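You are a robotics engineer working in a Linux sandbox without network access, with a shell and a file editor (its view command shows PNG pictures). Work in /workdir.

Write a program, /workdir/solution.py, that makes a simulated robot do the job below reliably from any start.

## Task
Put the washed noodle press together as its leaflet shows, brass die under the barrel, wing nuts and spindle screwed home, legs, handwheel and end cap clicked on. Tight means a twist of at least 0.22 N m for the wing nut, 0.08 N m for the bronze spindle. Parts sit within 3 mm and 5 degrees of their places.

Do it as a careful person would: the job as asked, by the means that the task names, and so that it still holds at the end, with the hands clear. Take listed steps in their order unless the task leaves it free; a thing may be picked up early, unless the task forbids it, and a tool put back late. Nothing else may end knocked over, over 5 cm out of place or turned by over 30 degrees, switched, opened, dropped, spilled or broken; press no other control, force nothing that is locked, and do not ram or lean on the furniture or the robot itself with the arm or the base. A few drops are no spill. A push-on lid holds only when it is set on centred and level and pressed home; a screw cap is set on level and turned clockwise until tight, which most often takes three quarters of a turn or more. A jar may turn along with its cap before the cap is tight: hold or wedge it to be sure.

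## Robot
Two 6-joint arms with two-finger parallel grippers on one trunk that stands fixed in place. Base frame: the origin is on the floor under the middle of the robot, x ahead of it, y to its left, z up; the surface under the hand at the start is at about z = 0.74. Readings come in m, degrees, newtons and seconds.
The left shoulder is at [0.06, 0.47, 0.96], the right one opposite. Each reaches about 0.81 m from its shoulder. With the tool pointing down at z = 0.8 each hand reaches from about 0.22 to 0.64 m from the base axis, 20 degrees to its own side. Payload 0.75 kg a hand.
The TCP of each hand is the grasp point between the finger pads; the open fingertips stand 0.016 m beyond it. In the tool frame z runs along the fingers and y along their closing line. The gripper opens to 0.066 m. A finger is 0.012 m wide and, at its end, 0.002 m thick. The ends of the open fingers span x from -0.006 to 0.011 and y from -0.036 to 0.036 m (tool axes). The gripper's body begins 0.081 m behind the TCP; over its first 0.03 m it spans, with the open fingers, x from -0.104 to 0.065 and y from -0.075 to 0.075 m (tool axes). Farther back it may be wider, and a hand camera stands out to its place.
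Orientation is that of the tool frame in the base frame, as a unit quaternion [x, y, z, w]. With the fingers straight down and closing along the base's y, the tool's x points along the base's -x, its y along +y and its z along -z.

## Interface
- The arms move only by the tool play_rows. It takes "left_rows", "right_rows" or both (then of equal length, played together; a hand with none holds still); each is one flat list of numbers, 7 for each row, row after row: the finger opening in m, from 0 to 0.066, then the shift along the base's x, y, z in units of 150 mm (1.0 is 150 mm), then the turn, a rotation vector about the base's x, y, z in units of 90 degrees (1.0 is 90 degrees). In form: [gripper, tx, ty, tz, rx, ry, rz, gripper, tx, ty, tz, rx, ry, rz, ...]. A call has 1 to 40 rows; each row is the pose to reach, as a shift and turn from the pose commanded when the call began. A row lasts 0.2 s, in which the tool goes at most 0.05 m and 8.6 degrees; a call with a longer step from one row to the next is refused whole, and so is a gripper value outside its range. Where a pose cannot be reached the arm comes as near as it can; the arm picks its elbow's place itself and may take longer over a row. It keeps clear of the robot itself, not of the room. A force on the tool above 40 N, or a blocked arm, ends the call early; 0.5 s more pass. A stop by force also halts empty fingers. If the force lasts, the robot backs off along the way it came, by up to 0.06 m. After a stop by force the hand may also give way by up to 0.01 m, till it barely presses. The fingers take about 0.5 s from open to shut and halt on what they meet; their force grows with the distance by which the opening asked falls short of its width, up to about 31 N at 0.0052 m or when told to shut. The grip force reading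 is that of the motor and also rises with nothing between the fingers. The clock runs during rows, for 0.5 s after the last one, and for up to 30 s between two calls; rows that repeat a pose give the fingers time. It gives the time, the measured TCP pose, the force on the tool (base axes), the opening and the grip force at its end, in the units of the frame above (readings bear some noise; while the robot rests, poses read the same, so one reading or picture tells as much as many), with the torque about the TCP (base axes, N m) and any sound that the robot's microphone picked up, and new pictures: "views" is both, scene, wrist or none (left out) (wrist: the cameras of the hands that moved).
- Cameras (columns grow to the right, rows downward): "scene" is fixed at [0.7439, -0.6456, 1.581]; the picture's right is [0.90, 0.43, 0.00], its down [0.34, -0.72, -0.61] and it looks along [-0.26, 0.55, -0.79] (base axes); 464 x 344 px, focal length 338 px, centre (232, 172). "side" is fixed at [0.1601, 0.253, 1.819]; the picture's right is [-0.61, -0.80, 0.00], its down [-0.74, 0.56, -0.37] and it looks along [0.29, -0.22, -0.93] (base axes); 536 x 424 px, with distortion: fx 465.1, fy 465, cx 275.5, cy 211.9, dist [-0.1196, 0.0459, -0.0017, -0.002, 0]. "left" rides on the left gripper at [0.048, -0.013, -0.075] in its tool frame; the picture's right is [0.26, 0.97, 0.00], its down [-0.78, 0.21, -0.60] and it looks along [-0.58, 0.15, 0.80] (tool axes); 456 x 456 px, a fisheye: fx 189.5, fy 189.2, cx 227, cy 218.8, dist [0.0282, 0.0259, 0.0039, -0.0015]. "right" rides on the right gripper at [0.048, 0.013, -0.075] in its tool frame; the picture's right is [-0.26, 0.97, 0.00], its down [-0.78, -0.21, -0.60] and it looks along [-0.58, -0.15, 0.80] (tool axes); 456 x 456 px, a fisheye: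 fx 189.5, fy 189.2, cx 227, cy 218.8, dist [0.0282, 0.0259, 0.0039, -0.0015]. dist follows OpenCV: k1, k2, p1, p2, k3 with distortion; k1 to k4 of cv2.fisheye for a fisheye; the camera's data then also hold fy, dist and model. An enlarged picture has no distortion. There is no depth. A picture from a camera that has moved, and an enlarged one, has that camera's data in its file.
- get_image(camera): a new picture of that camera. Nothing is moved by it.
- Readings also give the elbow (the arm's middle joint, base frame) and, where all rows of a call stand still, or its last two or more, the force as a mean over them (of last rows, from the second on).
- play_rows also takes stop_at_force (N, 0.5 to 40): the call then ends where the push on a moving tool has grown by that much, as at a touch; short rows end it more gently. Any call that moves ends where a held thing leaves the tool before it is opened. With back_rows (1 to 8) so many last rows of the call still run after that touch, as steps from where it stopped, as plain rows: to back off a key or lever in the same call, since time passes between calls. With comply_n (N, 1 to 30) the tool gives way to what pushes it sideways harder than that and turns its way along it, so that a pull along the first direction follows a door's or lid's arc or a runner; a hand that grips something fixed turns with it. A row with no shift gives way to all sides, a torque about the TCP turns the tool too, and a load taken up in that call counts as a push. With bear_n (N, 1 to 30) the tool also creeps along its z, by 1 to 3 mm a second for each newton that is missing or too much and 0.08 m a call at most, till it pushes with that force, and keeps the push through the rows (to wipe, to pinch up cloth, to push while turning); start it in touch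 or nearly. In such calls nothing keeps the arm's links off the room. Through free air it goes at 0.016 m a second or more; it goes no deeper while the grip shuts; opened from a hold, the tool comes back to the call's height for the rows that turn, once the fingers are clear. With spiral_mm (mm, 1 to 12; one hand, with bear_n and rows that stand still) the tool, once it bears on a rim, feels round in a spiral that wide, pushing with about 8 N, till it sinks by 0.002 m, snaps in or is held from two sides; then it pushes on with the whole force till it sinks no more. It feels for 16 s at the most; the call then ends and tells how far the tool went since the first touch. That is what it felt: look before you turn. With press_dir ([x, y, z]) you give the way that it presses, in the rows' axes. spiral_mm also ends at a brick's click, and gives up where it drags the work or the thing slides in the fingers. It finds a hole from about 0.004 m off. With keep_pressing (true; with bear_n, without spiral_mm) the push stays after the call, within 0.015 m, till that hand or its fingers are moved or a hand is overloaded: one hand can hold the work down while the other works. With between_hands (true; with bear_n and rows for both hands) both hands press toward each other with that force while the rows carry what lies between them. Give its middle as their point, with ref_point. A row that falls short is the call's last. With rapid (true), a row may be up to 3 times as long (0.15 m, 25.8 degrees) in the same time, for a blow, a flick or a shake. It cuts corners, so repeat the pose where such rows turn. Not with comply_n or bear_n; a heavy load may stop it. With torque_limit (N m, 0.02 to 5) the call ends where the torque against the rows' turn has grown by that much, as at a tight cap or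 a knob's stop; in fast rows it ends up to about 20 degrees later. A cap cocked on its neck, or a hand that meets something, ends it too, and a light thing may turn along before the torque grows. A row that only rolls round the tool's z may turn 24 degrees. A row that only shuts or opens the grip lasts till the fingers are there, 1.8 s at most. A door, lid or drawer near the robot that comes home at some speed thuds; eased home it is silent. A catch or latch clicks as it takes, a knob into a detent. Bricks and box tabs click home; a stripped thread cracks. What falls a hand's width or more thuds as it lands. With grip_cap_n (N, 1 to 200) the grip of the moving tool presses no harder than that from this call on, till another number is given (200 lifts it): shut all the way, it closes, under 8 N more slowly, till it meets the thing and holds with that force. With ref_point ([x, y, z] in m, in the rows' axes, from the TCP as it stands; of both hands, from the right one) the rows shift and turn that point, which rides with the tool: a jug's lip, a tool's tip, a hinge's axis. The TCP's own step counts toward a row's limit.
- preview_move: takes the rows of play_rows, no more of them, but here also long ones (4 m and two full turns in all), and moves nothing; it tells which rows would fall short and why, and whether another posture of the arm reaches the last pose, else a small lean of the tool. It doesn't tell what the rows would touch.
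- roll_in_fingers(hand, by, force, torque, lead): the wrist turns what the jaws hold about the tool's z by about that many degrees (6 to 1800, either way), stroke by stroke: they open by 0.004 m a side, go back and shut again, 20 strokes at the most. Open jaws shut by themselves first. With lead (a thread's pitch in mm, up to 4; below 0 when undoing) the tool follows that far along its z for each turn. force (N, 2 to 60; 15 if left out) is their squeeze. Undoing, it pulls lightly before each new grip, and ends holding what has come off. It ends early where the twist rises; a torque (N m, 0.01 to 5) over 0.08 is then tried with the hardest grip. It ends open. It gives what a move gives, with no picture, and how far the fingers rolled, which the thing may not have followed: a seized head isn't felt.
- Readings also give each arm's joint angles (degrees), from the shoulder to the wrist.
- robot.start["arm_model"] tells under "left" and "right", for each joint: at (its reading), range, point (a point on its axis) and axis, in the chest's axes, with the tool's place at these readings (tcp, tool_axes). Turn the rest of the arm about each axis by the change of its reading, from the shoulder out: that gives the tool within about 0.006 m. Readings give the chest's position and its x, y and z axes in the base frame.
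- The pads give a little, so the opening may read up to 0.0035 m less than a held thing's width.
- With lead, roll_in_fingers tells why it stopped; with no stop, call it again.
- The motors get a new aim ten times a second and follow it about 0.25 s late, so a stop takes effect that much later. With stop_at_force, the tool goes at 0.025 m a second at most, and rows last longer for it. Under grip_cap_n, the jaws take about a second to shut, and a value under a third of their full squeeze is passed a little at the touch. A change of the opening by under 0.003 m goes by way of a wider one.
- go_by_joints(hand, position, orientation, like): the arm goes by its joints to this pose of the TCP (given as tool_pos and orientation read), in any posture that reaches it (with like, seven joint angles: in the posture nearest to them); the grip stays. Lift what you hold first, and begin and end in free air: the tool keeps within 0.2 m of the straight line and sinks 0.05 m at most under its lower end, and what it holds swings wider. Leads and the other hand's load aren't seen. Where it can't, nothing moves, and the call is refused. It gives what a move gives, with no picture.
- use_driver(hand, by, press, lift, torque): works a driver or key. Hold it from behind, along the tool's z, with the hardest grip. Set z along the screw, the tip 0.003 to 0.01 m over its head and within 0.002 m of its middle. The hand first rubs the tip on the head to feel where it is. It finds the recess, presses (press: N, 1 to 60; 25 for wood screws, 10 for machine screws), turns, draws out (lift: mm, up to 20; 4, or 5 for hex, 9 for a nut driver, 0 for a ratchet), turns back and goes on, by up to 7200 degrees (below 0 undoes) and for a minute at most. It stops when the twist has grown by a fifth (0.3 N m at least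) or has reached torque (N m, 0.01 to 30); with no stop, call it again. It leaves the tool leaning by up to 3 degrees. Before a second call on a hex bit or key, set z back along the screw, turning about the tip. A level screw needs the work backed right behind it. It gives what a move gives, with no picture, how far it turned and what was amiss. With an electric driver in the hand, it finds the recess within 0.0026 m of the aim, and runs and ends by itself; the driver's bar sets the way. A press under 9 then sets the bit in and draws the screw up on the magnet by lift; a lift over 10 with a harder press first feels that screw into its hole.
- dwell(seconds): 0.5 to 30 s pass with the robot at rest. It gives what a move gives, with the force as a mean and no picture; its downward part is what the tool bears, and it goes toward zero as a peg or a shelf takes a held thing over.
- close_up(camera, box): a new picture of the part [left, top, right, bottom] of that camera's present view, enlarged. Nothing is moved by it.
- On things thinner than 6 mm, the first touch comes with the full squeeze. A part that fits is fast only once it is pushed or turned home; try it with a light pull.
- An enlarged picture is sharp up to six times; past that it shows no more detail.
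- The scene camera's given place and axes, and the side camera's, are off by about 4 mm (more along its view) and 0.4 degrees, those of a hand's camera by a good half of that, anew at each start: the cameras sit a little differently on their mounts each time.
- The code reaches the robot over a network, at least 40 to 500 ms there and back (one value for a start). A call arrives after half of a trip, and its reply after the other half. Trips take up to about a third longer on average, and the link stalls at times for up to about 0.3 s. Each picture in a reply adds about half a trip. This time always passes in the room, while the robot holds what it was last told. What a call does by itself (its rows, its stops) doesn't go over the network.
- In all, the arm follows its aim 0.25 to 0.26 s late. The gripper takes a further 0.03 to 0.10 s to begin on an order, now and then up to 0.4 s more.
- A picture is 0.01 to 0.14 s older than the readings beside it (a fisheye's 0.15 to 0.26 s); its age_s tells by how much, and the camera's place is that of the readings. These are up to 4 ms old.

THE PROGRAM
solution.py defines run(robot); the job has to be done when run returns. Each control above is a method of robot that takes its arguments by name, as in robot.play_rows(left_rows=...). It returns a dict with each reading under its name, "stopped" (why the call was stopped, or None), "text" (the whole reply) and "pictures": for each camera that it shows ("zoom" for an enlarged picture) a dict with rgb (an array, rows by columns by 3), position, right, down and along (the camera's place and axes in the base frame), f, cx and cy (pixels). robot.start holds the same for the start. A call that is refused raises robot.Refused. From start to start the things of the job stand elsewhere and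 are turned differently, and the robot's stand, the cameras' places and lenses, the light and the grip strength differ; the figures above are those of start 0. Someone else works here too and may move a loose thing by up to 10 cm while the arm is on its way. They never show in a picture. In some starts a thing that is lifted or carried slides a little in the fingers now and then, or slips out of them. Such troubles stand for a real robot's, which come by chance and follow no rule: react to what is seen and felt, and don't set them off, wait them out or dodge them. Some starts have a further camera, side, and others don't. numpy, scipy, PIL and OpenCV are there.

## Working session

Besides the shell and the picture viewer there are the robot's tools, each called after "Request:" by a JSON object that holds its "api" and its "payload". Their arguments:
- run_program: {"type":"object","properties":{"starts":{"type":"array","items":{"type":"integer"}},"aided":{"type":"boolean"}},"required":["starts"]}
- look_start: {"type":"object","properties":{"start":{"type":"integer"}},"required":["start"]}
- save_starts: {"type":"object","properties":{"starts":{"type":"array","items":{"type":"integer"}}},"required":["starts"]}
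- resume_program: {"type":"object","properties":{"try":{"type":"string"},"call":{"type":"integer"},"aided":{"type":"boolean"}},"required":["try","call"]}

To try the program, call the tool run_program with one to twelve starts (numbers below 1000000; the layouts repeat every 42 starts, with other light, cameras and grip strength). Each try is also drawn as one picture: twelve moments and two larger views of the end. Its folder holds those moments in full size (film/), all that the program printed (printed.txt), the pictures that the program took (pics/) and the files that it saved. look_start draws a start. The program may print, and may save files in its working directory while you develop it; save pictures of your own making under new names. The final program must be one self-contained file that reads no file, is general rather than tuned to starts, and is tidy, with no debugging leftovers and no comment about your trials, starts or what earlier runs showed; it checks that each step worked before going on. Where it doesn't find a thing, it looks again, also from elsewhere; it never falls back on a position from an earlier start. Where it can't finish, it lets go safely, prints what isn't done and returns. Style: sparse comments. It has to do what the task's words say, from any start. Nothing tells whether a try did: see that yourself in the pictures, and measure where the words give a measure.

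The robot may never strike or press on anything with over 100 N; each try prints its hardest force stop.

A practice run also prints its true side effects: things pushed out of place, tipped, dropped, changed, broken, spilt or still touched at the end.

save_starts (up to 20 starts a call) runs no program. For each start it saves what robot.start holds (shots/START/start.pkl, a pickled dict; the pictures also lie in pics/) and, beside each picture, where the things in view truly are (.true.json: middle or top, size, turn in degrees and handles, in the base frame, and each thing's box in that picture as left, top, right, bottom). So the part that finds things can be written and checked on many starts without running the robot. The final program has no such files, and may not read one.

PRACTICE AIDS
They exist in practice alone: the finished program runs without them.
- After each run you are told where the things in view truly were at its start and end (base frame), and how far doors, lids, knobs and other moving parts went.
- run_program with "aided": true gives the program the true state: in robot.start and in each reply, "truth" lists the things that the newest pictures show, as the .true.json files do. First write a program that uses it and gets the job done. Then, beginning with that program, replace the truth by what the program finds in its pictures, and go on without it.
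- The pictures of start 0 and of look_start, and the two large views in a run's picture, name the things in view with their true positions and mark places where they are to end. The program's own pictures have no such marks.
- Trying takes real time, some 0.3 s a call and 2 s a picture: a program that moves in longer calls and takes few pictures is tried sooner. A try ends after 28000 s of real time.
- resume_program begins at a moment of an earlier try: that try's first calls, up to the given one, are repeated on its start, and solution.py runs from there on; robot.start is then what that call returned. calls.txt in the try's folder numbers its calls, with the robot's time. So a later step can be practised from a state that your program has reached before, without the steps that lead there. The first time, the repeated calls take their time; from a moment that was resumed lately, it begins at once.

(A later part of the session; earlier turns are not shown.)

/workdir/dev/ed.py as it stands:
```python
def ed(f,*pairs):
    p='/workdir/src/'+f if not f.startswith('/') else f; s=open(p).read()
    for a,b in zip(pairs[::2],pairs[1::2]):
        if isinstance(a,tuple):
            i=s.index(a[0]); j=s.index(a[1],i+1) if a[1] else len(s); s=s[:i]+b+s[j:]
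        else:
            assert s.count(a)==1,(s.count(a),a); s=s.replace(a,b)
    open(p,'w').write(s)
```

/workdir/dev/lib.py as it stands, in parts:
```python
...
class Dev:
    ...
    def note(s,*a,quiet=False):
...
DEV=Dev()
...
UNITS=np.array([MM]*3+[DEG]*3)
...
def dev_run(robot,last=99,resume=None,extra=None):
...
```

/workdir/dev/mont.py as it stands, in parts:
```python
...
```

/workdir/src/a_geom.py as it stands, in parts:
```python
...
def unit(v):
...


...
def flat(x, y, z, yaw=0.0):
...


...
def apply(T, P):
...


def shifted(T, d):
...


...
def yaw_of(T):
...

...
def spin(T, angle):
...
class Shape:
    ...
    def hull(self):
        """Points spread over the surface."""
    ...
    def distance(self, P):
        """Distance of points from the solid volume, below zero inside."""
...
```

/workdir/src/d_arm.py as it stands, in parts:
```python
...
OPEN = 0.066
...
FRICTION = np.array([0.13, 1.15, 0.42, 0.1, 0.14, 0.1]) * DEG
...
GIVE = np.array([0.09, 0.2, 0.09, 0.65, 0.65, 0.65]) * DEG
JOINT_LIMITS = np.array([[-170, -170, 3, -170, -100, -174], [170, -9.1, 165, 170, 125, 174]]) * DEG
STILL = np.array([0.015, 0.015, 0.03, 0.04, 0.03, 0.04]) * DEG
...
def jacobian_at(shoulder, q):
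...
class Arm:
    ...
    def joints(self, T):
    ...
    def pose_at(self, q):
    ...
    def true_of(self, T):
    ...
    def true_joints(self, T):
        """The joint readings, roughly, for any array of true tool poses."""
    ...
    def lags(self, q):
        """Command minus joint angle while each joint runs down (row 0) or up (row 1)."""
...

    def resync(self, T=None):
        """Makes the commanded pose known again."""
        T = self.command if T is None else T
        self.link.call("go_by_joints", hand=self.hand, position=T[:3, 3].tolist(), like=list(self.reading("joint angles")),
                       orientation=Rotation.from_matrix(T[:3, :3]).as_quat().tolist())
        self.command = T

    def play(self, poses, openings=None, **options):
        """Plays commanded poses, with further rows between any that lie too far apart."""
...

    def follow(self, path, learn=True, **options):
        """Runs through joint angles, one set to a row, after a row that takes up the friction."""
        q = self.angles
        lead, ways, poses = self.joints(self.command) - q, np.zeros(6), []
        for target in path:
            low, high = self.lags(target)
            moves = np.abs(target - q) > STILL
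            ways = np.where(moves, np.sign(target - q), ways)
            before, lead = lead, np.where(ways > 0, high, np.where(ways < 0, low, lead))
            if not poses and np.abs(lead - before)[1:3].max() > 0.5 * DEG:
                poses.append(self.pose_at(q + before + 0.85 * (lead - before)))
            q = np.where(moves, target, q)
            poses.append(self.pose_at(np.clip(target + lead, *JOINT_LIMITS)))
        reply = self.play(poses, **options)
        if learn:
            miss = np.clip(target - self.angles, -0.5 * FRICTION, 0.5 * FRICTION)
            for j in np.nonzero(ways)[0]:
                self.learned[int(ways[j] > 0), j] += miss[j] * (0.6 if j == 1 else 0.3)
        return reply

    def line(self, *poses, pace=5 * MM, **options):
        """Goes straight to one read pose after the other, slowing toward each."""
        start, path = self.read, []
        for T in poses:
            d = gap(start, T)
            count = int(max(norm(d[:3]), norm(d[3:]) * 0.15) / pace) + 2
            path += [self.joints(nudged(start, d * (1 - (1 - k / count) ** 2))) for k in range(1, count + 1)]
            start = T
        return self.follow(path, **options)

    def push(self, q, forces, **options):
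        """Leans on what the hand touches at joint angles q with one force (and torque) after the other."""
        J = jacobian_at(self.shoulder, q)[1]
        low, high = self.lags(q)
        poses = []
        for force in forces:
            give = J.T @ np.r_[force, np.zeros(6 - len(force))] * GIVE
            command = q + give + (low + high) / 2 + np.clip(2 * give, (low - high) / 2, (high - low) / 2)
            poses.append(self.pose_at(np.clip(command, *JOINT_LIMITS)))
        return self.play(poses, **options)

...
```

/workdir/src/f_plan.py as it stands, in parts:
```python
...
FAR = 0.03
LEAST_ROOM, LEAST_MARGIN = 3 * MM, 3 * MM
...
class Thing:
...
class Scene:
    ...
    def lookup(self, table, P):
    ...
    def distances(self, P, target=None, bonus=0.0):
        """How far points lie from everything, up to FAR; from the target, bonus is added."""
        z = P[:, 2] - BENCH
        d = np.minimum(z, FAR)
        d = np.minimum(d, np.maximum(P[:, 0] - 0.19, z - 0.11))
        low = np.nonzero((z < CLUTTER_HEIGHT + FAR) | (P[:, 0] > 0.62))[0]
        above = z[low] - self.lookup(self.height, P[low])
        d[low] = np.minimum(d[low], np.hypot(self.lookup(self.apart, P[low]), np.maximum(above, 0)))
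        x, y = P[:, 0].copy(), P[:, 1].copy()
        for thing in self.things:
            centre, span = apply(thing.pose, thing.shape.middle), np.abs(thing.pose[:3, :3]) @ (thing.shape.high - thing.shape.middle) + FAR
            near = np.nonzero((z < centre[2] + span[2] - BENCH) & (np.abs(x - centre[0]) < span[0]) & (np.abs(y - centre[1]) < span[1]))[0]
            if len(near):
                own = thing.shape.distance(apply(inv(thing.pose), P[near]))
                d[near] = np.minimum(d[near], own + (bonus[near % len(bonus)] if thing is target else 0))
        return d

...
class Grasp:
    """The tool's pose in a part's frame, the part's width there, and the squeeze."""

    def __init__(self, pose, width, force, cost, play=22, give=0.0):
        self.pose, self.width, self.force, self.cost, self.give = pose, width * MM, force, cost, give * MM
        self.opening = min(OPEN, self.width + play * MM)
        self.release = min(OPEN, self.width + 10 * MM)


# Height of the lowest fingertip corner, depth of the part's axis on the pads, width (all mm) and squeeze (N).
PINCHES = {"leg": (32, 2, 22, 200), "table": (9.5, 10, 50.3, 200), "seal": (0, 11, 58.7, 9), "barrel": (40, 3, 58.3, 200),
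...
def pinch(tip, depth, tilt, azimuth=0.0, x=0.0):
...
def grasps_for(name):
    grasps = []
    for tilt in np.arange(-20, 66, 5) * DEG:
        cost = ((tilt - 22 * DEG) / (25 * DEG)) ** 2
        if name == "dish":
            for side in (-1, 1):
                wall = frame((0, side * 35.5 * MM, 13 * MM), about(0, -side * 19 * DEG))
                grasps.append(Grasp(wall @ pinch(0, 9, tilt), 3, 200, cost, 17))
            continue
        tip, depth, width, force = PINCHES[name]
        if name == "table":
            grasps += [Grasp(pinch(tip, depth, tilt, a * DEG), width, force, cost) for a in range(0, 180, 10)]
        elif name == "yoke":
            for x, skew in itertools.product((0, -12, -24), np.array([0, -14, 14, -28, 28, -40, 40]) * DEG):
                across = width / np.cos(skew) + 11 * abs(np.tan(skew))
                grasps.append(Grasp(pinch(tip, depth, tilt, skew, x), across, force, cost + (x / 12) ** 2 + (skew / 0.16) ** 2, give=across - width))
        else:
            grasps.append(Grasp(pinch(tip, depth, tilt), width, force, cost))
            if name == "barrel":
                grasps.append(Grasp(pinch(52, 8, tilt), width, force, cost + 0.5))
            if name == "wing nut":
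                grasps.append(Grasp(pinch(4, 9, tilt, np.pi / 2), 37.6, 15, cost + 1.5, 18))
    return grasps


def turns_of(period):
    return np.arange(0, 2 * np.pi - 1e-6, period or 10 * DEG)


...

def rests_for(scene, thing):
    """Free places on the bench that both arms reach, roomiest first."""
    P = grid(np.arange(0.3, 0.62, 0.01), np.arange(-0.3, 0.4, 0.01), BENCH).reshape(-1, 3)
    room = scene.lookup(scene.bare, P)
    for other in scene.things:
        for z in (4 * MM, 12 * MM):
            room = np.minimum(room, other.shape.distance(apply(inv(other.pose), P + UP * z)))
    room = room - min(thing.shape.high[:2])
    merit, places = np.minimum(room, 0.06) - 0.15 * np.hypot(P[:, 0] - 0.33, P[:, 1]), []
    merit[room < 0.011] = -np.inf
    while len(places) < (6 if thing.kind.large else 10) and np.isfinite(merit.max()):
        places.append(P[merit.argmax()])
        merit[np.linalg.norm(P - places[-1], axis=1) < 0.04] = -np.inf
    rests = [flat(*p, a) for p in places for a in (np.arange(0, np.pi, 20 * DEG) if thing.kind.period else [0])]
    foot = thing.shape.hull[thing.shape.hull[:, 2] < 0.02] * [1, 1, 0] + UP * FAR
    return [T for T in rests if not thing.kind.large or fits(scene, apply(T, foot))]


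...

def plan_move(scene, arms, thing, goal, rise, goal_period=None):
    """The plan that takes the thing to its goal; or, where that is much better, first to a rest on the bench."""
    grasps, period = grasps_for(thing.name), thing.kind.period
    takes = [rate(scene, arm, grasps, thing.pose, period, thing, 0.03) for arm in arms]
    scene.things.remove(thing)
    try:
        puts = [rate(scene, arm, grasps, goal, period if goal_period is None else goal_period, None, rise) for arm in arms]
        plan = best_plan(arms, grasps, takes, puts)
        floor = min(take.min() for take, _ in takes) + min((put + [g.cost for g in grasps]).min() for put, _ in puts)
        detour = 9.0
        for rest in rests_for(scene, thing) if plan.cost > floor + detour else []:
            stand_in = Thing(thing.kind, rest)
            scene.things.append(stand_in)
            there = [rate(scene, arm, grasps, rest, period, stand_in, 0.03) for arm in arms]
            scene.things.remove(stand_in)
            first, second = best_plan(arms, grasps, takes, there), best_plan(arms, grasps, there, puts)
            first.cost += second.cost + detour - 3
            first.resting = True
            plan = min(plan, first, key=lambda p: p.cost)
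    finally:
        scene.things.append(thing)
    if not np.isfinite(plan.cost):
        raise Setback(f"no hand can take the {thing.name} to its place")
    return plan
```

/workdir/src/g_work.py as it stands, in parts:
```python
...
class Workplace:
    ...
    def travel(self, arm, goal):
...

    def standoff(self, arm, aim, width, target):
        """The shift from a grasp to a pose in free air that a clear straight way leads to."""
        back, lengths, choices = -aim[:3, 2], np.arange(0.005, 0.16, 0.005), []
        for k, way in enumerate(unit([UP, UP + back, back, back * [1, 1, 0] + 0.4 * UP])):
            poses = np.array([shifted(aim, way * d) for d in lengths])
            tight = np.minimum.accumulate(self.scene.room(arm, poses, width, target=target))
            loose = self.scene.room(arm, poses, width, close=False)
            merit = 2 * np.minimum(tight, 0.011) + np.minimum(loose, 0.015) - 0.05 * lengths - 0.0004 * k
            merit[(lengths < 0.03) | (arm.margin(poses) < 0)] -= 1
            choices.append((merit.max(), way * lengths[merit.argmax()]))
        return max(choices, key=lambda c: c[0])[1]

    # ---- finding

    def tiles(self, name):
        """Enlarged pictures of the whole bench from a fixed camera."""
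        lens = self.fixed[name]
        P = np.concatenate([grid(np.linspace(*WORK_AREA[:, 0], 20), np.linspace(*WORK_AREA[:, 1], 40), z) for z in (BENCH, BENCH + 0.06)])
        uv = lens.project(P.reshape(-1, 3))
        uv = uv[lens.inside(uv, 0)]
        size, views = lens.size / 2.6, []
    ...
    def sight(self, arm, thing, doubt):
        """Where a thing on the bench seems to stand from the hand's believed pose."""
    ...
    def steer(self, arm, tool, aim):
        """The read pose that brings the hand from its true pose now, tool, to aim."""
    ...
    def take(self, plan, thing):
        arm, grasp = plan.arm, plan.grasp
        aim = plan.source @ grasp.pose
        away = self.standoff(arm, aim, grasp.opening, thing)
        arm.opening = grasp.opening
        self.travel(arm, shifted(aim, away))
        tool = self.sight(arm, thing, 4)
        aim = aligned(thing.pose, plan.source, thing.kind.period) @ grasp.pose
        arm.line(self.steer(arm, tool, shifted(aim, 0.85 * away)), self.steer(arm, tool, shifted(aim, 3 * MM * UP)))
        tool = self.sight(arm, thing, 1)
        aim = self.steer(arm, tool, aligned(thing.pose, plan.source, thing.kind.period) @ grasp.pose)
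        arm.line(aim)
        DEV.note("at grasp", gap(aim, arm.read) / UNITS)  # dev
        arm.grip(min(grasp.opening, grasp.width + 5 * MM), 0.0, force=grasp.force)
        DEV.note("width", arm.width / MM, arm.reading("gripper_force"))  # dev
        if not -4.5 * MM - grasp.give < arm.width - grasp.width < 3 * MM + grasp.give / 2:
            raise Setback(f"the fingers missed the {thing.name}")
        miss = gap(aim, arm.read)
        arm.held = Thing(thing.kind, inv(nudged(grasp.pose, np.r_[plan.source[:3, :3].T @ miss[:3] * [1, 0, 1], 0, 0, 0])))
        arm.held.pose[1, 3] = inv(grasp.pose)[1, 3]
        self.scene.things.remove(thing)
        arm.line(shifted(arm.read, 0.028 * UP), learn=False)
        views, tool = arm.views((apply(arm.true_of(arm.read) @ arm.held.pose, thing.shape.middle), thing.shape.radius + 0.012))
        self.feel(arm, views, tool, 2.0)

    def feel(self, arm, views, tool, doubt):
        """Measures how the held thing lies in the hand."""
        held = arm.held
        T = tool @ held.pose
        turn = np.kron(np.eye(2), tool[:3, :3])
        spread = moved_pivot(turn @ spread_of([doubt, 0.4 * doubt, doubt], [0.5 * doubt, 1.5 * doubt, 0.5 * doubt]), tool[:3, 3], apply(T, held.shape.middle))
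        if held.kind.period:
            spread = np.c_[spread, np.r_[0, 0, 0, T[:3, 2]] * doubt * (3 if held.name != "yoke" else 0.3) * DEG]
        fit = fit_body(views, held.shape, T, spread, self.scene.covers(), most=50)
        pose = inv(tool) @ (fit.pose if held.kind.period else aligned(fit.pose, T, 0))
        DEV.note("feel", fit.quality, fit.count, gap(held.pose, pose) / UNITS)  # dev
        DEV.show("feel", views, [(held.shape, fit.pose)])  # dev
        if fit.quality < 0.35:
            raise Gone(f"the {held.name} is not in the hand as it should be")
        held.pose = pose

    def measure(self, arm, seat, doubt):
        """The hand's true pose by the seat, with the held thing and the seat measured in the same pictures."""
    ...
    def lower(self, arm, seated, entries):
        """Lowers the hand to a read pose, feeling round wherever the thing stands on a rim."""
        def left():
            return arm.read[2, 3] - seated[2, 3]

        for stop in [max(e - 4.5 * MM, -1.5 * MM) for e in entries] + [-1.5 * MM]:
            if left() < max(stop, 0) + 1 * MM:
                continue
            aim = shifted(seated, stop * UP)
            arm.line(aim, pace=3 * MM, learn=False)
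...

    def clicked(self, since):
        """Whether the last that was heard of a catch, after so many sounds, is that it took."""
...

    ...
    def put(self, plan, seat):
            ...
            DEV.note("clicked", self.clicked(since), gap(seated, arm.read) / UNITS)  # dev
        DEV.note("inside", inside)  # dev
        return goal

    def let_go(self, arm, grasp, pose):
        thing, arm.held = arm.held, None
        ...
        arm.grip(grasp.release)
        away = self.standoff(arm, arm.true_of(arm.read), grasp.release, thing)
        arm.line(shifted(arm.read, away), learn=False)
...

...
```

View /workdir/runs/002_start0/leaf.png

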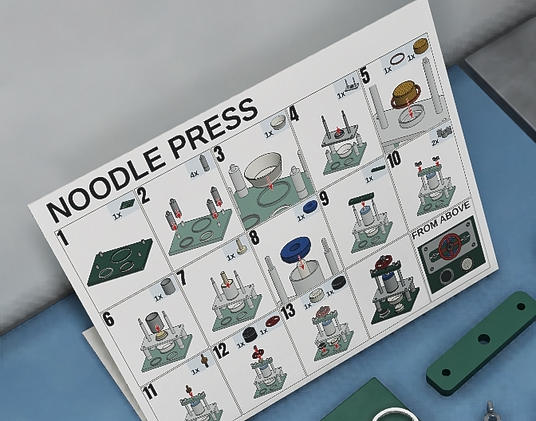

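```bash
cd /workdir/dev; cat > /tmp/e1.py <<'EOF'
from ed import ed
ed('d_arm.py',
 ('    def follow(self','    def line(self'), '''    def follow(self, path, learn=True, force=(0, 0, 0), **options):
        """Runs through joint angles, one set to a row, after a row that takes up the friction; bears with force."""
        q = self.angles
        lead, ways, poses = self.joints(self.command) - q - self.give(q, force), np.zeros(6), []
        for target in path:
            (low, high), give = self.lags(target), self.give(target, force)
            moves = np.abs(target - q) > STILL
            ways = np.where(moves, np.sign(target - q), ways)
            before, lead = lead, np.where(ways > 0, high, np.where(ways < 0, low, lead))
            if not poses and np.abs(lead - before)[1:3].max() > 0.5 * DEG:
                poses.append(self.pose_at(q + give + before + 0.85 * (lead - before)))
            q = np.where(moves, target, q)
            poses.append(self.pose_at(np.clip(target + give + lead, *JOINT_LIMITS)))
        reply = self.play(poses, **options)
        if learn:
            miss = np.clip(target - self.angles, -0.5 * FRICTION, 0.5 * FRICTION)
            for j in np.nonzero(ways)[0]:
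                self.learned[int(ways[j] > 0), j] += miss[j] * (0.6 if j == 1 else 0.3)
        return reply

''',
 ('        J = jacobian_at(self.shoulder, q)[1]\n        low, high = self.lags(q)','            command = q + give'),'''        low, high = self.lags(q)
        poses = []
        for force in forces:
            give = self.give(q, force)
''',
 '    def resync(self','''    def give(self, q, force):
        """How far the joints yield when the tool exerts a force (and torque)."""
        return jacobian_at(self.shoulder, q)[1][:len(force)].T @ force * GIVE

    def resync(self''')
ed('f_plan.py',
 '''                own = thing.shape.distance(apply(inv(thing.pose), P[near]))
                d[near] = np.minimum(d[near], own + (bonus[near % len(bonus)] if thing is target else 0))''',
 '''                local = apply(inv(thing.pose), P[near])
                spared = bonus[near % len(bonus)] * (np.hypot(*local[:, :2].T) < 0.043) if thing is target else 0
                d[near] = np.minimum(d[near], thing.shape.distance(local) + spared)''',
 '"""How far points lie from everything, up to FAR; from the target, bonus is added."""','"""How far points lie from everything, up to FAR; from the middle of the target, bonus is added."""',
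 ('    def __init__(self, pose, width, force, cost, play','# Height of the lowest'),'''    def __init__(self, pose, width, force, cost, play=22):
        self.pose, self.width, self.force, self.cost = pose, width * MM, force, cost
        self.opening = min(OPEN, self.width + play * MM)
        self.release = min(OPEN, self.width + 10 * MM)


''',
 ('            for x, skew in itertools','        else:\n            grasps.append(Grasp(pinch(tip, depth, tilt), width'),'''            grasps += [Grasp(pinch(tip, depth, tilt, 0, x), width, force, cost + (x / 12) ** 2, 30) for x in (0, -12, -24)]
''',
 ('def turns_of(period)','def rests_for'),'''def turns_of(scene, period, target):
    """The turns of a part that a grasp may go by, with their costs. A yoke gripped askew swings flat to the pads."""
    turns = np.arange(0, 2 * np.pi - 1e-6, period or 10 * DEG)
    skew = [0.0]
    if target and target.name == "yoke" and not target.fitted:
        for side in (-1, 1):
            for angle in side * DEG * np.array([10, 20, 30]):
                if not fits(scene, target, spin(target.pose, angle), 5 * MM):
                    break
                skew.append(angle)
    return (turns[:, None] + skew).ravel(), np.tile((np.array(skew) / (9 * DEG)) ** 2, len(turns))


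def rate(scene, arm, grasps, place, period, target=None, rise=0.0):
    """For each grasp the least cost of working at the part's pose place, and the part's pose turned to suit."""
    turns, extra = turns_of(scene, period, target)
    turned = place @ np.array([flat(0, 0, 0, a) for a in turns])
    tools = turned[None] @ np.array([g.pose for g in grasps])[:, None]
    raised = tools.copy()
    raised[..., 2, 3] += rise
    margin = np.minimum(arm.margin(tools), arm.margin(raised))
    q = arm.true_joints(tools)
    costs = (np.maximum(0.045 - margin, 0) / 0.02) ** 2 + (q[..., 3] / 1.1) ** 2 + (q[..., 5] / 2.0) ** 2 + 0.03 / np.maximum(margin, 1e-4) + extra
    costs[margin < LEAST_MARGIN] = np.inf
    widths = np.array([g.opening if target else g.release for g in grasps])
    for width in set(widths):
        test = np.isfinite(costs) & (widths == width)[:, None]
        if test.any():
            room = np.minimum(scene.room(arm, tools[test], width, target=target), scene.room(arm, (tools[test] + raised[test]) / 2, width, target=target))
            costs[test] += np.where(room < LEAST_ROOM, np.inf, (np.maximum(0.016 - room, 0) / 0.005) ** 2 + 0.01 / np.maximum(room - 2 * MM, 1e-4))
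    return costs.min(1), turned[costs.argmin(1)]


def standoff(scene, arm, aim, width, target):
    """The shift from a grasp to a pose in free air along a straight way, and the least room on that way."""
    back, lengths, choices = -aim[:3, 2], np.arange(0.005, 0.16, 0.005), []
    for k, way in enumerate(unit([UP, UP + back, back, back * [1, 1, 0] + 0.4 * UP])):
        poses = np.array([shifted(aim, way * d) for d in lengths])
        tight = np.minimum.accumulate(scene.room(arm, poses, width, target=target))
        loose = scene.room(arm, poses, width, close=False)
        merit = 2 * np.minimum(tight, 0.011) + np.minimum(loose, 0.015) - 0.05 * lengths - 0.0004 * k
        barred = (lengths < 0.03) | (arm.margin(poses) < 0)
        best = (merit - barred).argmax()
        choices.append((merit[best] - barred[best], way * lengths[best], min(tight[best], loose[best]) - barred[best]))
    return max(choices, key=lambda c: c[0])[1:]


class Plan:
    """One arm takes a part, turned as source, with a grasp and sets it down at goal."""

    def __init__(self, cost, arm, grasp, source, goal):
        self.cost, self.arm, self.grasp, self.source, self.goal = cost, arm, grasp, source, goal
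        self.resting = False


def best_plan(scene, arms, grasps, thing, takes, puts):
    """The cheapest plan in which the open hand also has a way to the thing and away from it."""
    plans = [Plan(cost, arm, grasp, source, goal) for arm, (take, sources), (put, goals) in zip(arms, takes, puts)
             for cost, grasp, source, goal in zip(take + put + [g.cost for g in grasps], grasps, sources, goals)]
    plans.sort(key=lambda p: p.cost)
    best = Plan(np.inf, None, None, None, None)
    for plan in plans[:12]:
        if plan.cost >= best.cost:
            break
        for there, turned, width in ((thing, plan.source, plan.grasp.opening), (Thing(thing.kind, plan.goal), plan.goal, plan.grasp.release)):
            scene.things.append(there)
            room = standoff(scene, plan.arm, turned @ plan.grasp.pose, width, there)[1]
            scene.things.remove(there)
            plan.cost += np.inf if room < 2 * MM else (max(0.007 - room, 0) / 0.002) ** 2
        best = min(best, plan, key=lambda p: p.cost)
    return best


''',
 ('    foot = thing.shape.hull','def plan_move'),'''    return [T for T in rests if not thing.kind.large or fits(scene, thing, T, 0.011)]


def fits(scene, thing, T, room):
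    """Whether the thing would stand free on the bench at T."""
    foot = apply(T, thing.shape.hull[thing.shape.hull[:, 2] < 0.02] * [1, 1, 0] + UP * 6 * MM)
    lows = [other.shape.distance(apply(inv(other.pose), foot)).min() for other in scene.things if other is not thing]
    return min(lows) > room and scene.lookup(scene.bare, foot).min() > room - 3 * MM


''',
 'plan = best_plan(arms, grasps, takes, puts)','plan = best_plan(scene, arms, grasps, thing, takes, puts)',
 '''            first, second = best_plan(arms, grasps, takes, there), best_plan(arms, grasps, there, puts)
''','''            if min((a + b).min() for (a, _), (b, _) in zip(takes, there)) + min((a + b).min() for (a, _), (b, _) in zip(there, puts)) + detour - 3 > plan.cost:
                continue
            first, second = best_plan(scene, arms, grasps, thing, takes, there), best_plan(scene, arms, grasps, stand_in, there, puts)
''')
ed('g_work.py',
 ('    def standoff(self','    # ---- finding'),'',
 ('        aim = plan.source @ grasp.pose\n','        DEV.note("at grasp"'),'''        turn = yaw_of(inv(thing.pose) @ plan.source)
        away = standoff(self.scene, arm, plan.source @ grasp.pose, grasp.opening, thing)[0]
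        arm.opening = grasp.opening
        self.travel(arm, shifted(plan.source @ grasp.pose, away))
        tool = self.sight(arm, thing, 4)
        aim = spin(thing.pose, turn) @ grasp.pose
        arm.line(self.steer(arm, tool, shifted(aim, 0.85 * away)), self.steer(arm, tool, shifted(aim, 3 * MM * UP)))
        tool = self.sight(arm, thing, 1)
        aim = self.steer(arm, tool, spin(thing.pose, turn) @ grasp.pose)
        arm.line(aim)
''',
 'if not -4.5 * MM - grasp.give < arm.width - grasp.width < 3 * MM + grasp.give / 2:','if not -4.5 * MM < arm.width - grasp.width < 3 * MM:',
 '(3 if held.name != "yoke" else 0.3)','(3 if held.name != "yoke" else 0.7)',
 'away = self.standoff(arm, arm.true_of(arm.read), grasp.release, thing)','away = standoff(self.scene, arm, arm.true_of(arm.read), grasp.release, thing)[0]',
 ('        for stop in [max(e - 4.5','    def clicked'),'''        for stop in [max(e - 5 * MM, -1.5 * MM) for e in entries] + [-1.5 * MM]:
            if left() < max(stop, 0) + 1 * MM:
                continue
            for radius in np.array([0, 1.3, 2.3, 3.3, 4.3]) * MM:
                if radius:
                    level = shifted(seated, (left() - 0.5 * MM) * UP)
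                    circle = [np.array([np.cos(a), np.sin(a), 0]) * radius * min(1, a / 2) for a in np.arange(1, 21) * np.pi / 8]
                    arm.follow([arm.joints(shifted(level, d)) for d in circle], learn=False, force=-4 * UP)
                    DEV.note("wiggled", radius / MM, gap(seated, arm.read) / UNITS)  # dev
                arm.line(shifted(seated, min(stop, left() - 1 * MM) * UP), pace=3 * MM, learn=False)
                DEV.note("lowered", stop / MM, gap(seated, arm.read) / UNITS)  # dev
                if left() < max(stop, 0) + 2.3 * MM:
                    break
            else:
                return False
        return True

''',
 '''        DEV.note("inside", inside)  # dev
''','''        DEV.note("inside", inside)  # dev
        tool = self.measure(arm, seat, 1.0)  # dev
        DEV.note("seen at", gap(goal, tool @ held.pose) / UNITS)  # dev
''')
EOF
python3 /tmp/e1.py 2>&1 || PYTHONPATH=. python3 /tmp/e1.py; export OMP_NUM_THREADS=1; (python3 s8.py 0,15,18,5 > /tmp/a.txt &  python3 s8.py 9,14,17,3 > /tmp/b.txt; wait); cat /tmp/a.txt /tmp/b.txt
```

```text
Traceback (most recent call last):
  File "/tmp/e1.py", line 1, in <module>
    from ed import ed
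ModuleNotFoundError: No module named 'ed'
0 (15s) [0.66, 0.68] 6 leg:l10/18>r50/9 leg:l40/5 leg:l30/3 leg:l15/2 dish:l27/4 table:l45/15 seal:l45/15 brass:l45/10 barre:l40/11 pisto:r50/8 lid:r45/9 yoke:r50/20 wing :r55/12 wing :r35/7 spind:r45/5 handw:r50/8 end c:r50/11 black:r30/8 white:r35/10
15 (32s) [0.57, 0.73] -94 leg:l25/4 leg:l15/3 leg:l5/3 leg:r5/11>l10/2 dish:l20/4 table:l0/8 seal:l5/10 brass:l5/7 barre:l10/5 pisto:l50/9 lid:r55/14 yoke:r55/28 wing :l25/7 wing :l20/5 spind:r55/8 handw:r55/13 end c:r55/27 black:l35/10 white:l25/8
18 (27s) [0.61, 0.66] -5 leg:l40/5 leg:l30/4 leg:l15/2 leg:l10/2 dish:l21/4 table:l10/61>l50/10 seal:l45/12 brass:r45/10 barre:l30/7 pisto:r40/5 lid:r40/8 yoke:r50/16 wing :r45/9 wing :r35/8 spind:r40/4 handw:r40/6 end c:r40/11 black:r25/8 white:r25/8
5 (69s) [0.62, 0.72] -14 leg:l45/7 leg:l35/5 leg:l10/2 leg:l10/2 dish:l21/4 table:l0/28>l50/11 seal:l45/14 brass:l45/11 barre:l30/7 pisto:l45/6 lid:l30/5 yoke:r35/42>l30/7 wing :r0/22>l45/8 wing :r40/17 spind:r55/7 handw:r55/11 end c:r55/16 black:r30/8 white:r35/9
9 (34s) [0.74, 0.63] -180 leg:l15/18>r45/8 leg:l15/13>r35/4 leg:l35/4 leg:r35/5 dish:l39/23>r24/4 table:XXXX(63,63) seal:r45/13 brass:r35/17 barre:r35/9 pisto:r40/5 lid:r30/6 yoke:r35/18 wing :r20/7 wing :r40/12 spindle none handw:r35/6 end c:r35/9 black die none white:r10/19>l30/8
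14 (28s) [0.74, 0.72] -97 leg:l45/18 leg:l10/13>r40/4 leg:l35/4 leg:r40/5 dish:l48/11 table:XXXX(61,72) seal:r55/33 brass:l55/21 barre:r50/17 pisto:r60/10 lid:r50/14 yoke:XXXX(64,72) wing :r40/12 wing :r50/36>l50/10 spind:r55/7 handw:r55/10 end c:r50/15 black:l30/8 white:r30/8
17 (32s) [0.66, 0.65] -90 leg:l25/3 leg:l10/12>r25/3 leg:l10/3 leg:l40/6 dish:l27/4 table:l45/18 seal:r45/13 brass:r45/10 barre:l35/10 pisto:r45/6 lid:r40/8 yoke:r45/18 wing :r30/7 wing :r50/9 spind:r40/5 handw:r45/7 end c:r45/10 black:r25/7 white:XXXX(69,57)
3 (22s) [0.66, 0.68] -88 leg:l5/11>r30/3 leg:l25/4 leg:l40/7 leg:l15/2 dish:l27/4 table:l45/16 seal:r45/14 brass:l45/11 barre:l35/10 pisto:r45/6 lid:r45/9 yoke:r50/20 wing :r35/7 wing :r45/16 spind:l40/4 handw:r45/7 end c:r45/12 black:l25/8 white:r25/9
```

```bash
cd /workdir; cat > solution.py <<'EOF'
import sys; sys.path.insert(0,'/workdir/dev')
from lib import *
def run(robot):
    dev_run(robot,last=12)
EOF
```

```text
(no output)
```

Request:
{"api": "run_program", "payload": {"starts": [0,15,18,3,17]}}

```text
start 0: the program ran to its end; ended at 589 s after 317 calls; force stops 0; side effects: none; picture: runs/015_start0/film.png
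truly, at the start (base frame, m): green press base middle [0.539, -0.014, 0.756], turned 6.0 degrees; white catch dish middle [0.345, 0.292, 0.754], turned -90.0 degrees; press table middle [0.584, 0.266, 0.807], turned -90.0 degrees; brass die middle [0.332, 0.028, 0.749], turned -100.0 degrees; black die middle [0.368, -0.051, 0.749], turned -59.0 degrees; white die middle [0.319, -0.162, 0.749], turned 93.0 degrees; orange seal middle [0.306, 0.111, 0.752], turned -83.0 degrees; steel barrel middle [0.352, 0.195, 0.775], turned -85.0 degrees; cream piston middle [0.468, -0.157, 0.778], turned -93.0 degrees; blue barrel lid middle [0.498, -0.235, 0.748], turned -84.0 degrees; green yoke middle [0.617, -0.209, 0.747], turned -82.0 degrees; steel leg middle [0.385, 0.364, 0.775], turned 67.0 degrees; steel leg middle [0.492, 0.226, 0.775], turned -46.0 degrees; steel leg middle [0.466, 0.164, 0.775], turned -92.0 degrees; steel leg middle [0.389, 0.05, 0.775], turned 47.0 degrees; wing nut middle [0.332, -0.231, 0.749], turned -157.0 degrees
truly, at the end (base frame, m): green press base middle [0.539, -0.014, 0.756], turned 6.0 degrees; white catch dish middle [0.537, 0.015, 0.77], turned 6.0 degrees; press table middle [0.535, 0.016, 0.883], turned -174.0 degrees; brass die middle [0.283, -0.006, 0.749], turned -96.0 degrees; black die middle [0.368, -0.051, 0.749], turned -59.0 degrees; white die middle [0.319, -0.162, 0.749], turned 93.0 degrees; orange seal middle [0.536, 0.016, 0.826], turned 122.0 degrees; steel barrel middle [0.352, 0.195, 0.775], turned -85.0 degrees; cream piston middle [0.468, -0.157, 0.778], turned -93.0 degrees; blue barrel lid middle [0.498, -0.235, 0.748], turned -84.0 degrees; green yoke middle [0.617, -0.209, 0.747], turned -82.0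 degrees; steel leg middle [0.619, -0.012, 0.792], turned -18.0 degrees; steel leg middle [0.612, 0.059, 0.792], turned 26.0 degrees; steel leg middle [0.46, -0.028, 0.792], turned -47.0 degrees; steel leg middle [0.453, 0.043, 0.792], turned 52.0 degrees; wing nut middle [0.332, -0.231, 0.749], turned -157.0 degrees
FAIL Gone('the brass die is not where it was') calls 317 t 588 real 576 cpu 47

start 15: the program ran to its end; ended at 743 s after 457 calls; force stops 0; side effects: none; picture: runs/015_start15/film.png
truly, at the start (base frame, m): green press base middle [0.469, 0.113, 0.756], turned -94.0 degrees; white catch dish middle [0.347, 0.425, 0.754], turned -103.0 degrees; press table middle [0.57, 0.36, 0.807], turned -91.0 degrees; brass die middle [0.292, 0.081, 0.749], turned -92.0 degrees; black die middle [0.327, -0.153, 0.749], turned -159.0 degrees; white die middle [0.303, -0.058, 0.749], turned 63.0 degrees; orange seal middle [0.32, 0.159, 0.752], turned -90.0 degrees; steel barrel middle [0.343, 0.296, 0.775], turned -106.0 degrees; cream piston middle [0.442, -0.154, 0.778], turned -88.0 degrees; blue barrel lid middle [0.502, -0.069, 0.748], turned 13.0 degrees; green yoke middle [0.611, -0.132, 0.747], turned -87.0 degrees; steel leg middle [0.443, 0.438, 0.775], turned -57.0 degrees; steel leg middle [0.48, 0.313, 0.775], turned -88.0 degrees; steel leg middle [0.457, 0.374, 0.775], turned 135.0 degrees; steel leg middle [0.438, 0.323, 0.775], turned 37.0 degrees; wing nut middle [0.312, -0.286, 0.749], turned -117.0 degrees
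truly, at the end (base frame, m): green press base middle [0.469, 0.113, 0.756], turned -94.0 degrees; white catch dish middle [0.5, 0.11, 0.771], turned 153.0 degrees; press table middle [0.499, 0.111, 0.883], turned -94.0 degrees; brass die middle [0.499, 0.112, 0.833], turned -86.0 degrees; black die middle [0.327, -0.153, 0.749], turned -159.0 degrees; white die middle [0.303, -0.058, 0.749], turned 63.0 degrees; orange seal middle [0.499, 0.112, 0.826], turned -83.0 degrees; steel barrel middle [0.498, 0.111, 0.864], turned -77.0 degrees; cream piston middle [0.499, 0.11, 0.88], turned -23.0 degrees; blue barrel lid middle [0.499, 0.111, 0.901], turned -1.0 degrees; green yoke middle [0.501, 0.118, 0.957], turned -94.0 degrees; steel leg middle [0.53, 0.028, 0.792], turned -2.0 degrees; steel leg middle [0.469, 0.193, 0.792], turned -82.0 degrees; steel leg middle [0.541, 0.188, 0.792], turned 121.0 degrees; steel leg middle [0.458, 0.033, 0.792], turned -28.0 degrees; wing nut middle [0.312, -0.286, 0.749], turned -117.0 degrees
ok calls 457 t 743 real 843 cpu 75

start 18: the program ran to its end; ended at 160 s after 88 calls; force stops 0; side effects: np leg1 is still touched; picture: runs/015_start18/film.png
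truly, at the start (base frame, m): green press base middle [0.481, -0.004, 0.756], turned -5.0 degrees; white catch dish middle [0.344, 0.284, 0.754], turned -113.0 degrees; press table middle [0.656, 0.318, 0.807], turned 177.0 degrees; brass die middle [0.306, -0.074, 0.749], turned -108.0 degrees; black die middle [0.306, 0.043, 0.749], turned 155.0 degrees; white die middle [0.327, -0.183, 0.749], turned -154.0 degrees; orange seal middle [0.314, 0.131, 0.752], turned -99.0 degrees; steel barrel middle [0.614, 0.172, 0.775], turned -16.0 degrees; cream piston middle [0.321, -0.283, 0.778], turned -7.0 degrees; blue barrel lid middle [0.473, -0.177, 0.748], turned -40.0 degrees; green yoke middle [0.572, -0.212, 0.747], turned -86.0 degrees; steel leg middle [0.494, 0.358, 0.775], turned -120.0 degrees; steel leg middle [0.472, 0.276, 0.775], turned -126.0 degrees; steel leg middle [0.407, 0.121, 0.775], turned -62.0 degrees; steel leg middle [0.501, 0.117, 0.775], turned -88.0 degrees; wing nut middle [0.635, -0.18, 0.749], turned 75.0 degrees
truly, at the end (base frame, m): green press base middle [0.481, -0.004, 0.756], turned -5.0 degrees; white catch dish middle [0.344, 0.284, 0.754], turned -113.0 degrees; press table middle [0.656, 0.318, 0.807], turned 177.0 degrees; brass die middle [0.306, -0.074, 0.749], turned -108.0 degrees; black die middle [0.306, 0.043, 0.749], turned 155.0 degrees; white die middle [0.327, -0.183, 0.749], turned -154.0 degrees; orange seal middle [0.314, 0.131, 0.752], turned -99.0 degrees; steel barrel middle [0.614, 0.172, 0.775], turned -16.0 degrees; cream piston middle [0.321, -0.283, 0.778], turned -7.0 degrees; blue barrel lid middle [0.473, -0.177, 0.748], turned -40.0 degrees; green yoke middle [0.572, -0.212, 0.747], turned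 -86.0 degrees; steel leg middle [0.561, -0.017, 0.792], turned 100.0 degrees; steel leg middle [0.57, 0.055, 0.807], turned 132.0 degrees; steel leg middle [0.407, 0.121, 0.775], turned -62.0 degrees; steel leg middle [0.501, 0.117, 0.775], turned -88.0 degrees; wing nut middle [0.635, -0.18, 0.749], turned 75.0 degrees
FAIL Gone('the leg is not in the hand as it should be') calls 88 t 160 real 180 cpu 21

start 3: the program ran to its end; ended at 634 s after 339 calls; force stops 1, the hardest at 40 N; side effects: np fine is still touched; picture: runs/015_start3/film.png
truly, at the start (base frame, m): green press base middle [0.509, 0.003, 0.756], turned -88.0 degrees; white catch dish middle [0.332, 0.297, 0.754], turned -105.0 degrees; press table middle [0.565, 0.257, 0.807], turned 97.0 degrees; brass die middle [0.32, 0.035, 0.749], turned -111.0 degrees; black die middle [0.305, -0.087, 0.749], turned -107.0 degrees; white die middle [0.297, -0.171, 0.749], turned -166.0 degrees; orange seal middle [0.325, 0.112, 0.752], turned -90.0 degrees; steel barrel middle [0.362, 0.197, 0.775], turned -81.0 degrees; cream piston middle [0.508, -0.163, 0.778], turned -112.0 degrees; blue barrel lid middle [0.494, -0.255, 0.748], turned 178.0 degrees; green yoke middle [0.602, -0.224, 0.747], turned -87.0 degrees; steel leg middle [0.422, 0.351, 0.775], turned -157.0 degrees; steel leg middle [0.438, 0.251, 0.775], turned 62.0 degrees; steel leg middle [0.476, 0.208, 0.775], turned 92.0 degrees; steel leg middle [0.451, 0.153, 0.775], turned -103.0 degrees; wing nut middle [0.375, -0.241, 0.749], turned 146.0 degrees
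truly, at the end (base frame, m): green press base middle [0.509, 0.003, 0.756], turned -88.0 degrees; white catch dish middle [0.539, 0.004, 0.77], turned 67.0 degrees; press table middle [0.538, 0.005, 0.883], turned 92.0 degrees; brass die middle [0.538, 0.005, 0.836], turned 33.0 degrees; black die middle [0.305, -0.087, 0.749], turned -107.0 degrees; white die middle [0.297, -0.171, 0.749], turned -166.0 degrees; orange seal middle [0.538, 0.005, 0.827], turned 172.0 degrees; steel barrel middle [0.362, 0.197, 0.775], turned -81.0 degrees; cream piston middle [0.508, -0.163, 0.778], turned -112.0 degrees; blue barrel lid middle [0.494, -0.255, 0.748], turned 178.0 degrees; green yoke middle [0.602, -0.224, 0.747], turned -87.0 degrees; steel leg middle [0.577, -0.075, 0.792], turned 175.0 degrees; steel leg middle [0.572, 0.085, 0.792], turned 134.0 degrees; steel leg middle [0.505, -0.077, 0.792], turned 143.0 degrees; steel leg middle [0.5, 0.083, 0.792], turned -117.0 degrees; wing nut middle [0.375, -0.241, 0.749], turned 146.0 degrees
FAIL Setback('the left arm was stopped (stopped in row 9 (left hand): the force on the tool passed its li calls 339 t 634 real 658 cpu 46

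start 17: the program ran to its end; ended at 477 s after 278 calls; force stops 1, the hardest at 40 N; side effects: np table is still touched; picture: runs/015_start17/film.png
truly, at the start (base frame, m): green press base middle [0.495, -0.008, 0.756], turned -90.0 degrees; white catch dish middle [0.344, 0.304, 0.754], turned -74.0 degrees; press table middle [0.574, 0.267, 0.807], turned -90.0 degrees; brass die middle [0.289, 0.012, 0.749], turned -88.0 degrees; black die middle [0.357, 0.008, 0.749], turned 6.0 degrees; white die middle [0.635, -0.081, 0.749], turned 89.0 degrees; orange seal middle [0.338, 0.089, 0.752], turned -84.0 degrees; steel barrel middle [0.31, 0.203, 0.775], turned -94.0 degrees; cream piston middle [0.518, -0.197, 0.778], turned -118.0 degrees; blue barrel lid middle [0.384, -0.258, 0.748], turned -113.0 degrees; green yoke middle [0.652, -0.318, 0.747], turned -61.0 degrees; steel leg middle [0.483, 0.34, 0.775], turned -66.0 degrees; steel leg middle [0.443, 0.29, 0.775], turned -74.0 degrees; steel leg middle [0.44, 0.246, 0.775], turned -64.0 degrees; steel leg middle [0.484, 0.151, 0.775], turned 153.0 degrees; wing nut middle [0.357, -0.166, 0.749], turned -64.0 degrees
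truly, at the end (base frame, m): green press base middle [0.495, -0.008, 0.756], turned -90.0 degrees; white catch dish middle [0.526, -0.009, 0.77], turned 136.0 degrees; press table middle [0.524, -0.007, 0.883], turned -90.0 degrees; brass die middle [0.289, 0.012, 0.749], turned -88.0 degrees; black die middle [0.357, 0.008, 0.749], turned 6.0 degrees; white die middle [0.635, -0.081, 0.749], turned 89.0 degrees; orange seal middle [0.338, 0.089, 0.752], turned -84.0 degrees; steel barrel middle [0.31, 0.203, 0.775], turned -94.0 degrees; cream piston middle [0.518, -0.197, 0.778], turned -118.0 degrees; blue barrel lid middle [0.384, -0.258, 0.748], turned -113.0 degrees; green yoke middle [0.652, -0.318, 0.747], turned -61.0 degrees; steel leg middle [0.489, 0.072, 0.792], turned -54.0 degrees; steel leg middle [0.561, 0.072, 0.792], turned -4.0 degrees; steel leg middle [0.561, -0.088, 0.792], turned -35.0 degrees; steel leg middle [0.489, -0.088, 0.792], turned 83.0 degrees; wing nut middle [0.357, -0.166, 0.749], turned -64.0 degrees
FAIL Setback('the left arm was stopped (stopped in row 8 (left hand): the force on the tool passed its li calls 278 t 476 real 464 cpu 55
```

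```bash
cd /workdir/runs; grep -A70 "STEP 11" 015_start15/log.txt | grep -v "^  \|Traceback" | cut -c1-150; echo; grep -A40 "STEP 1 " 015_start18/log.txt | grep -v "^  " | cut -c1-150
```

```text
415 653s === STEP 11 yoke
415 653s PLAN yoke right 26.67 False tilt 55.00 [0.498 0.110]
418 670s sight yoke 0.74 193 0.84 [-2.1 -0.9 1.1 -0.2 0.2 0.1]
421 674s sight yoke 0.69 193 0.00 [0.2 -0.1 0.1 -0.2 0.0 -0.4]
422 675s at grasp [-0.2 -0.3 -0.2 0.3 -0.0 -0.0]
423 677s width 35.30 33.80
426 680s feel 0.64 148 [0.7 -0.2 -0.2 -0.0 0.9 -0.0]
430 689s feel 0.80 148 [5.4 -0.0 1.6 0.0 4.2 -0.1]
430 689s locate 0.70 551 [0.3 -0.7 0.0 0.2 0.0 0.1]
430 689s host 0.70 134 [-0.1 -0.1 0.2]
430 689s hover [-0.2 3.2 -27.6 4.7 -0.4 -0.3]
434 692s feel 0.81 148 [0.2 0.0 -0.4 -0.0 -0.0 0.0]
434 692s locate 0.67 498 [0.2 -0.4 0.2 0.1 0.0 -0.0]
434 692s host 0.67 126 [-0.1 -0.0 0.2]
434 692s hover [0.1 1.6 -27.9 0.6 -0.2 0.1]
435 694s above [1.4 -0.7 25.2 -0.6 -0.0 -0.3]
436 696s above [0.9 -1.2 25.2 -0.8 0.1 -0.0]
437 696s above [-0.3 -0.7 25.7 -0.6 -0.2 0.1]
438 698s lowered 21.00 [0.5 0.2 25.6 0.0 -0.4 -0.1]
439 703s wiggled 1.30 [-0.1 -0.2 23.0 -0.6 -0.1 -0.1]
440 704s lowered 21.00 [0.3 0.2 22.3 -0.1 -0.3 -0.1]
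441 706s lowered -1.50 [1.9 2.0 21.5 2.1 -0.8 -0.4]
442 711s wiggled 1.30 [0.1 0.4 22.4 -0.1 0.0 -0.1]
443 714s lowered -1.50 [1.1 2.1 21.4 2.0 -0.6 -0.5]
444 719s wiggled 2.30 [-0.7 1.5 22.4 -0.3 -0.1 0.1]
445 721s lowered -1.50 [0.7 2.7 21.0 2.1 -0.7 -0.1]
446 726s wiggled 3.30 [1.9 2.0 22.0 -0.2 -0.2 -0.2]
447 729s lowered -1.50 [2.7 2.3 20.8 2.1 -0.9 -0.4]
448 734s wiggled 4.30 [2.4 2.3 21.5 -0.1 -0.2 -0.3]
449 736s lowered -1.50 [2.2 2.3 20.6 2.0 -0.6 -0.5]
449 736s inside False
452 737s feel 0.36 24 [-0.5 0.0 0.4 0.3 0.1 0.1]
452 737s locate 0.66 460 [-0.3 0.4 -0.2 0.1 -0.1 0.1]
452 737s host 0.67 112 [-0.0 0.0 0.1]
452 737s seen at [2.2 3.8 21.8 1.9 -0.8 -0.7]
457 743s locate 0.51 204 [-0.0 -0.2 -0.0 -0.1 0.0 0.1]
457 743s inspect yoke 0.71 185 [-2.0 -1.4 8.7 -14.2 2.2 3.3]
457 743s STATE 12 call 457

69 129s === STEP 1 leg
69 129s PLAN leg left 3.50 False tilt 30.00 [0.567 0.063]
72 137s sight leg 0.65 171 0.89 [-2.9 1.3 -0.1 0.9 -0.3 0.0]
75 141s sight leg 0.64 170 0.87 [-0.3 -0.8 0.3 0.0 0.1 -0.0]
76 143s at grasp [0.1 0.1 0.8 0.2 -0.0 -0.1]
77 145s width 21.10 22.10
80 148s feel 0.37 133 [0.8 0.8 -1.5 -0.6 1.3 0.3]
84 156s feel 0.38 95 [1.6 -0.1 -2.1 -0.1 2.3 0.0]
84 156s locate 0.64 627 [0.3 -0.1 0.9 0.1 0.1 0.1]
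84 156s host 0.55 260 [0.0 0.1 -0.1]
84 156s hover [-1.2 -2.0 -36.5 -1.2 -1.7 -0.0]
88 160s feel 0.35 99 [1.4 -0.1 0.2 0.1 0.9 -0.1]
88 160s FAIL Traceback (most recent call last):
lib.Gone: the leg is not in the hand as it should be
```

```bash
cd /workdir/runs; grep -A60 "STEP 7" 015_start3/log.txt | grep -v "^  " | cut -c1-200; echo; grep -A60 "STEP 5 " 015_start17/log.txt | grep -v "^  " | cut -c1-200
```

```text
309 563s === STEP 7 brass die
309 563s PLAN brass die left 10.83 False tilt 45.00 [0.536 0.003]
313 582s sight brass die 0.70 82 0.72 [-2.5 -1.5 -0.8 -0.2 0.1 -0.0]
316 586s sight brass die 0.68 75 0.58 [-0.2 0.1 0.2 0.0 -0.1 -0.0]
317 588s at grasp [-0.3 -0.4 1.8 -0.1 -0.1 -0.2]
318 590s width 43.00 20.10
321 594s feel 0.67 63 [-2.0 0.3 -1.2 0.0 -4.0 -0.0]
326 607s feel 0.72 63 [0.1 0.1 0.5 -0.2 0.2 0.2]
326 607s locate 0.63 819 [-0.0 -0.7 -0.4 0.1 0.2 -0.1]
326 607s host 0.68 228 [-0.0 -0.1 0.2]
326 607s hover [1.1 -0.2 -19.9 -0.6 -0.6 -0.0]
330 611s feel 0.77 63 [-0.0 0.1 0.3 -0.1 0.2 0.1]
330 611s locate 0.62 863 [-0.1 0.1 0.1 0.0 0.1 0.0]
330 611s host 0.67 259 [-0.0 -0.1 0.2]
330 611s hover [0.1 0.8 -24.4 0.3 -0.1 -0.0]
331 614s above [-1.4 0.2 11.3 0.0 0.2 -0.0]
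332 616s above [-0.2 0.2 10.6 0.4 0.3 -0.3]
333 617s lowered 5.00 [1.2 0.6 6.0 0.5 -0.0 -0.1]
334 619s lowered -1.50 [1.6 -0.2 5.2 0.2 -0.5 -0.1]
335 624s wiggled 1.30 [-0.0 1.1 3.6 -0.2 0.3 0.1]
336 625s lowered -1.50 [0.5 -0.1 3.2 -0.1 -0.1 -0.4]
337 630s wiggled 2.30 [0.1 1.1 3.5 -0.3 0.4 -0.1]
338 632s lowered -1.50 [0.6 -0.2 3.5 -0.5 -0.1 -0.3]
339 634s   >> stopped in row 9 (left hand): the force on the tool passed its limit at 40 N (the readings are from after the stop); the commanded pose is now the measured one
339 634s FAIL Traceback (most recent call last):
lib.Setback: the left arm was stopped (stopped in row 9 (left hand): the force on the tool passed its limit at 40 N (the readings are from after the stop); the commanded pose is now the measured one)


240 394s === STEP 5 table
240 394s PLAN table left 17.71 False tilt 45.00 [0.522 -0.008]
243 423s sight table 0.68 260 0.72 [-1.3 -0.7 0.4 -0.2 0.2 -0.8]
246 427s sight table 0.59 260 0.51 [0.5 0.5 0.2 -0.0 -0.2 -0.0]
247 429s at grasp [-1.0 -0.6 0.9 -0.2 0.3 -0.2]
248 430s width 50.90 32.80
251 434s feel 0.66 260 [-0.1 0.3 0.2 -0.2 -0.5 0.1]
255 442s feel 0.64 260 [-0.3 0.0 0.3 -0.0 -0.3 -0.0]
255 442s locate 0.48 507 [0.6 -0.7 -2.2 0.3 0.5 0.1]
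255 442s host 0.47 210 [0.2 -0.1 0.2]
255 442s hover [4.2 -0.9 -11.2 -0.6 -1.2 -0.3]
259 446s feel 0.64 260 [-0.0 0.0 -0.0 0.0 -0.0 0.0]
259 446s locate 0.50 495 [0.0 0.0 -0.1 0.1 0.1 0.1]
259 446s host 0.46 202 [0.3 -0.0 0.1]
259 446s hover [3.0 -1.7 -10.9 -0.3 -0.9 -0.2]
263 450s feel 0.64 260 [0.0 0.0 0.0 0.0 0.0 -0.0]
263 450s locate 0.47 533 [0.5 0.0 0.0 -0.1 0.5 -0.0]
263 450s host 0.48 194 [0.2 0.1 0.1]
263 450s hover [1.6 -1.4 -15.6 0.2 -1.1 -0.4]
267 453s feel 0.63 260 [0.1 0.0 0.1 -0.0 0.1 -0.0]
267 453s locate 0.49 559 [0.4 -0.1 0.4 -0.1 0.4 -0.1]
267 453s host 0.50 194 [0.2 0.2 0.0]
267 453s hover [2.1 1.2 -18.7 0.4 -0.9 -0.1]
269 456s above [-1.2 -1.3 14.7 -0.2 0.1 0.2]
270 457s above [-1.7 -0.8 15.0 -0.2 -0.0 -0.3]
271 459s above [0.1 0.5 13.7 -0.2 0.2 -0.0]
272 460s lowered 6.00 [1.5 -1.2 3.4 -0.2 -0.1 0.1]
273 462s lowered -1.50 [1.6 -1.4 3.0 -0.2 -1.0 -0.1]
274 466s wiggled 1.30 [0.9 -0.5 3.8 -0.4 -0.0 -0.1]
275 468s lowered -1.50 [1.0 -0.6 3.2 -0.4 -0.6 0.0]
276 473s wiggled 2.30 [0.8 -0.4 3.7 -0.4 -0.1 -0.0]
277 474s lowered -1.50 [1.3 -1.4 3.3 -0.3 -0.5 0.1]
278 476s   >> stopped in row 8 (left hand): the force on the tool passed its limit at 40 N (the readings are from after the stop); the commanded pose is now the measured one
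278 476s FAIL Traceback (most recent call last):
lib.Setback: the left arm was stopped (stopped in row 8 (left hand): the force on the tool passed its limit at 40 N (the readings are from after the stop); the commanded pose is now the measured one)
```

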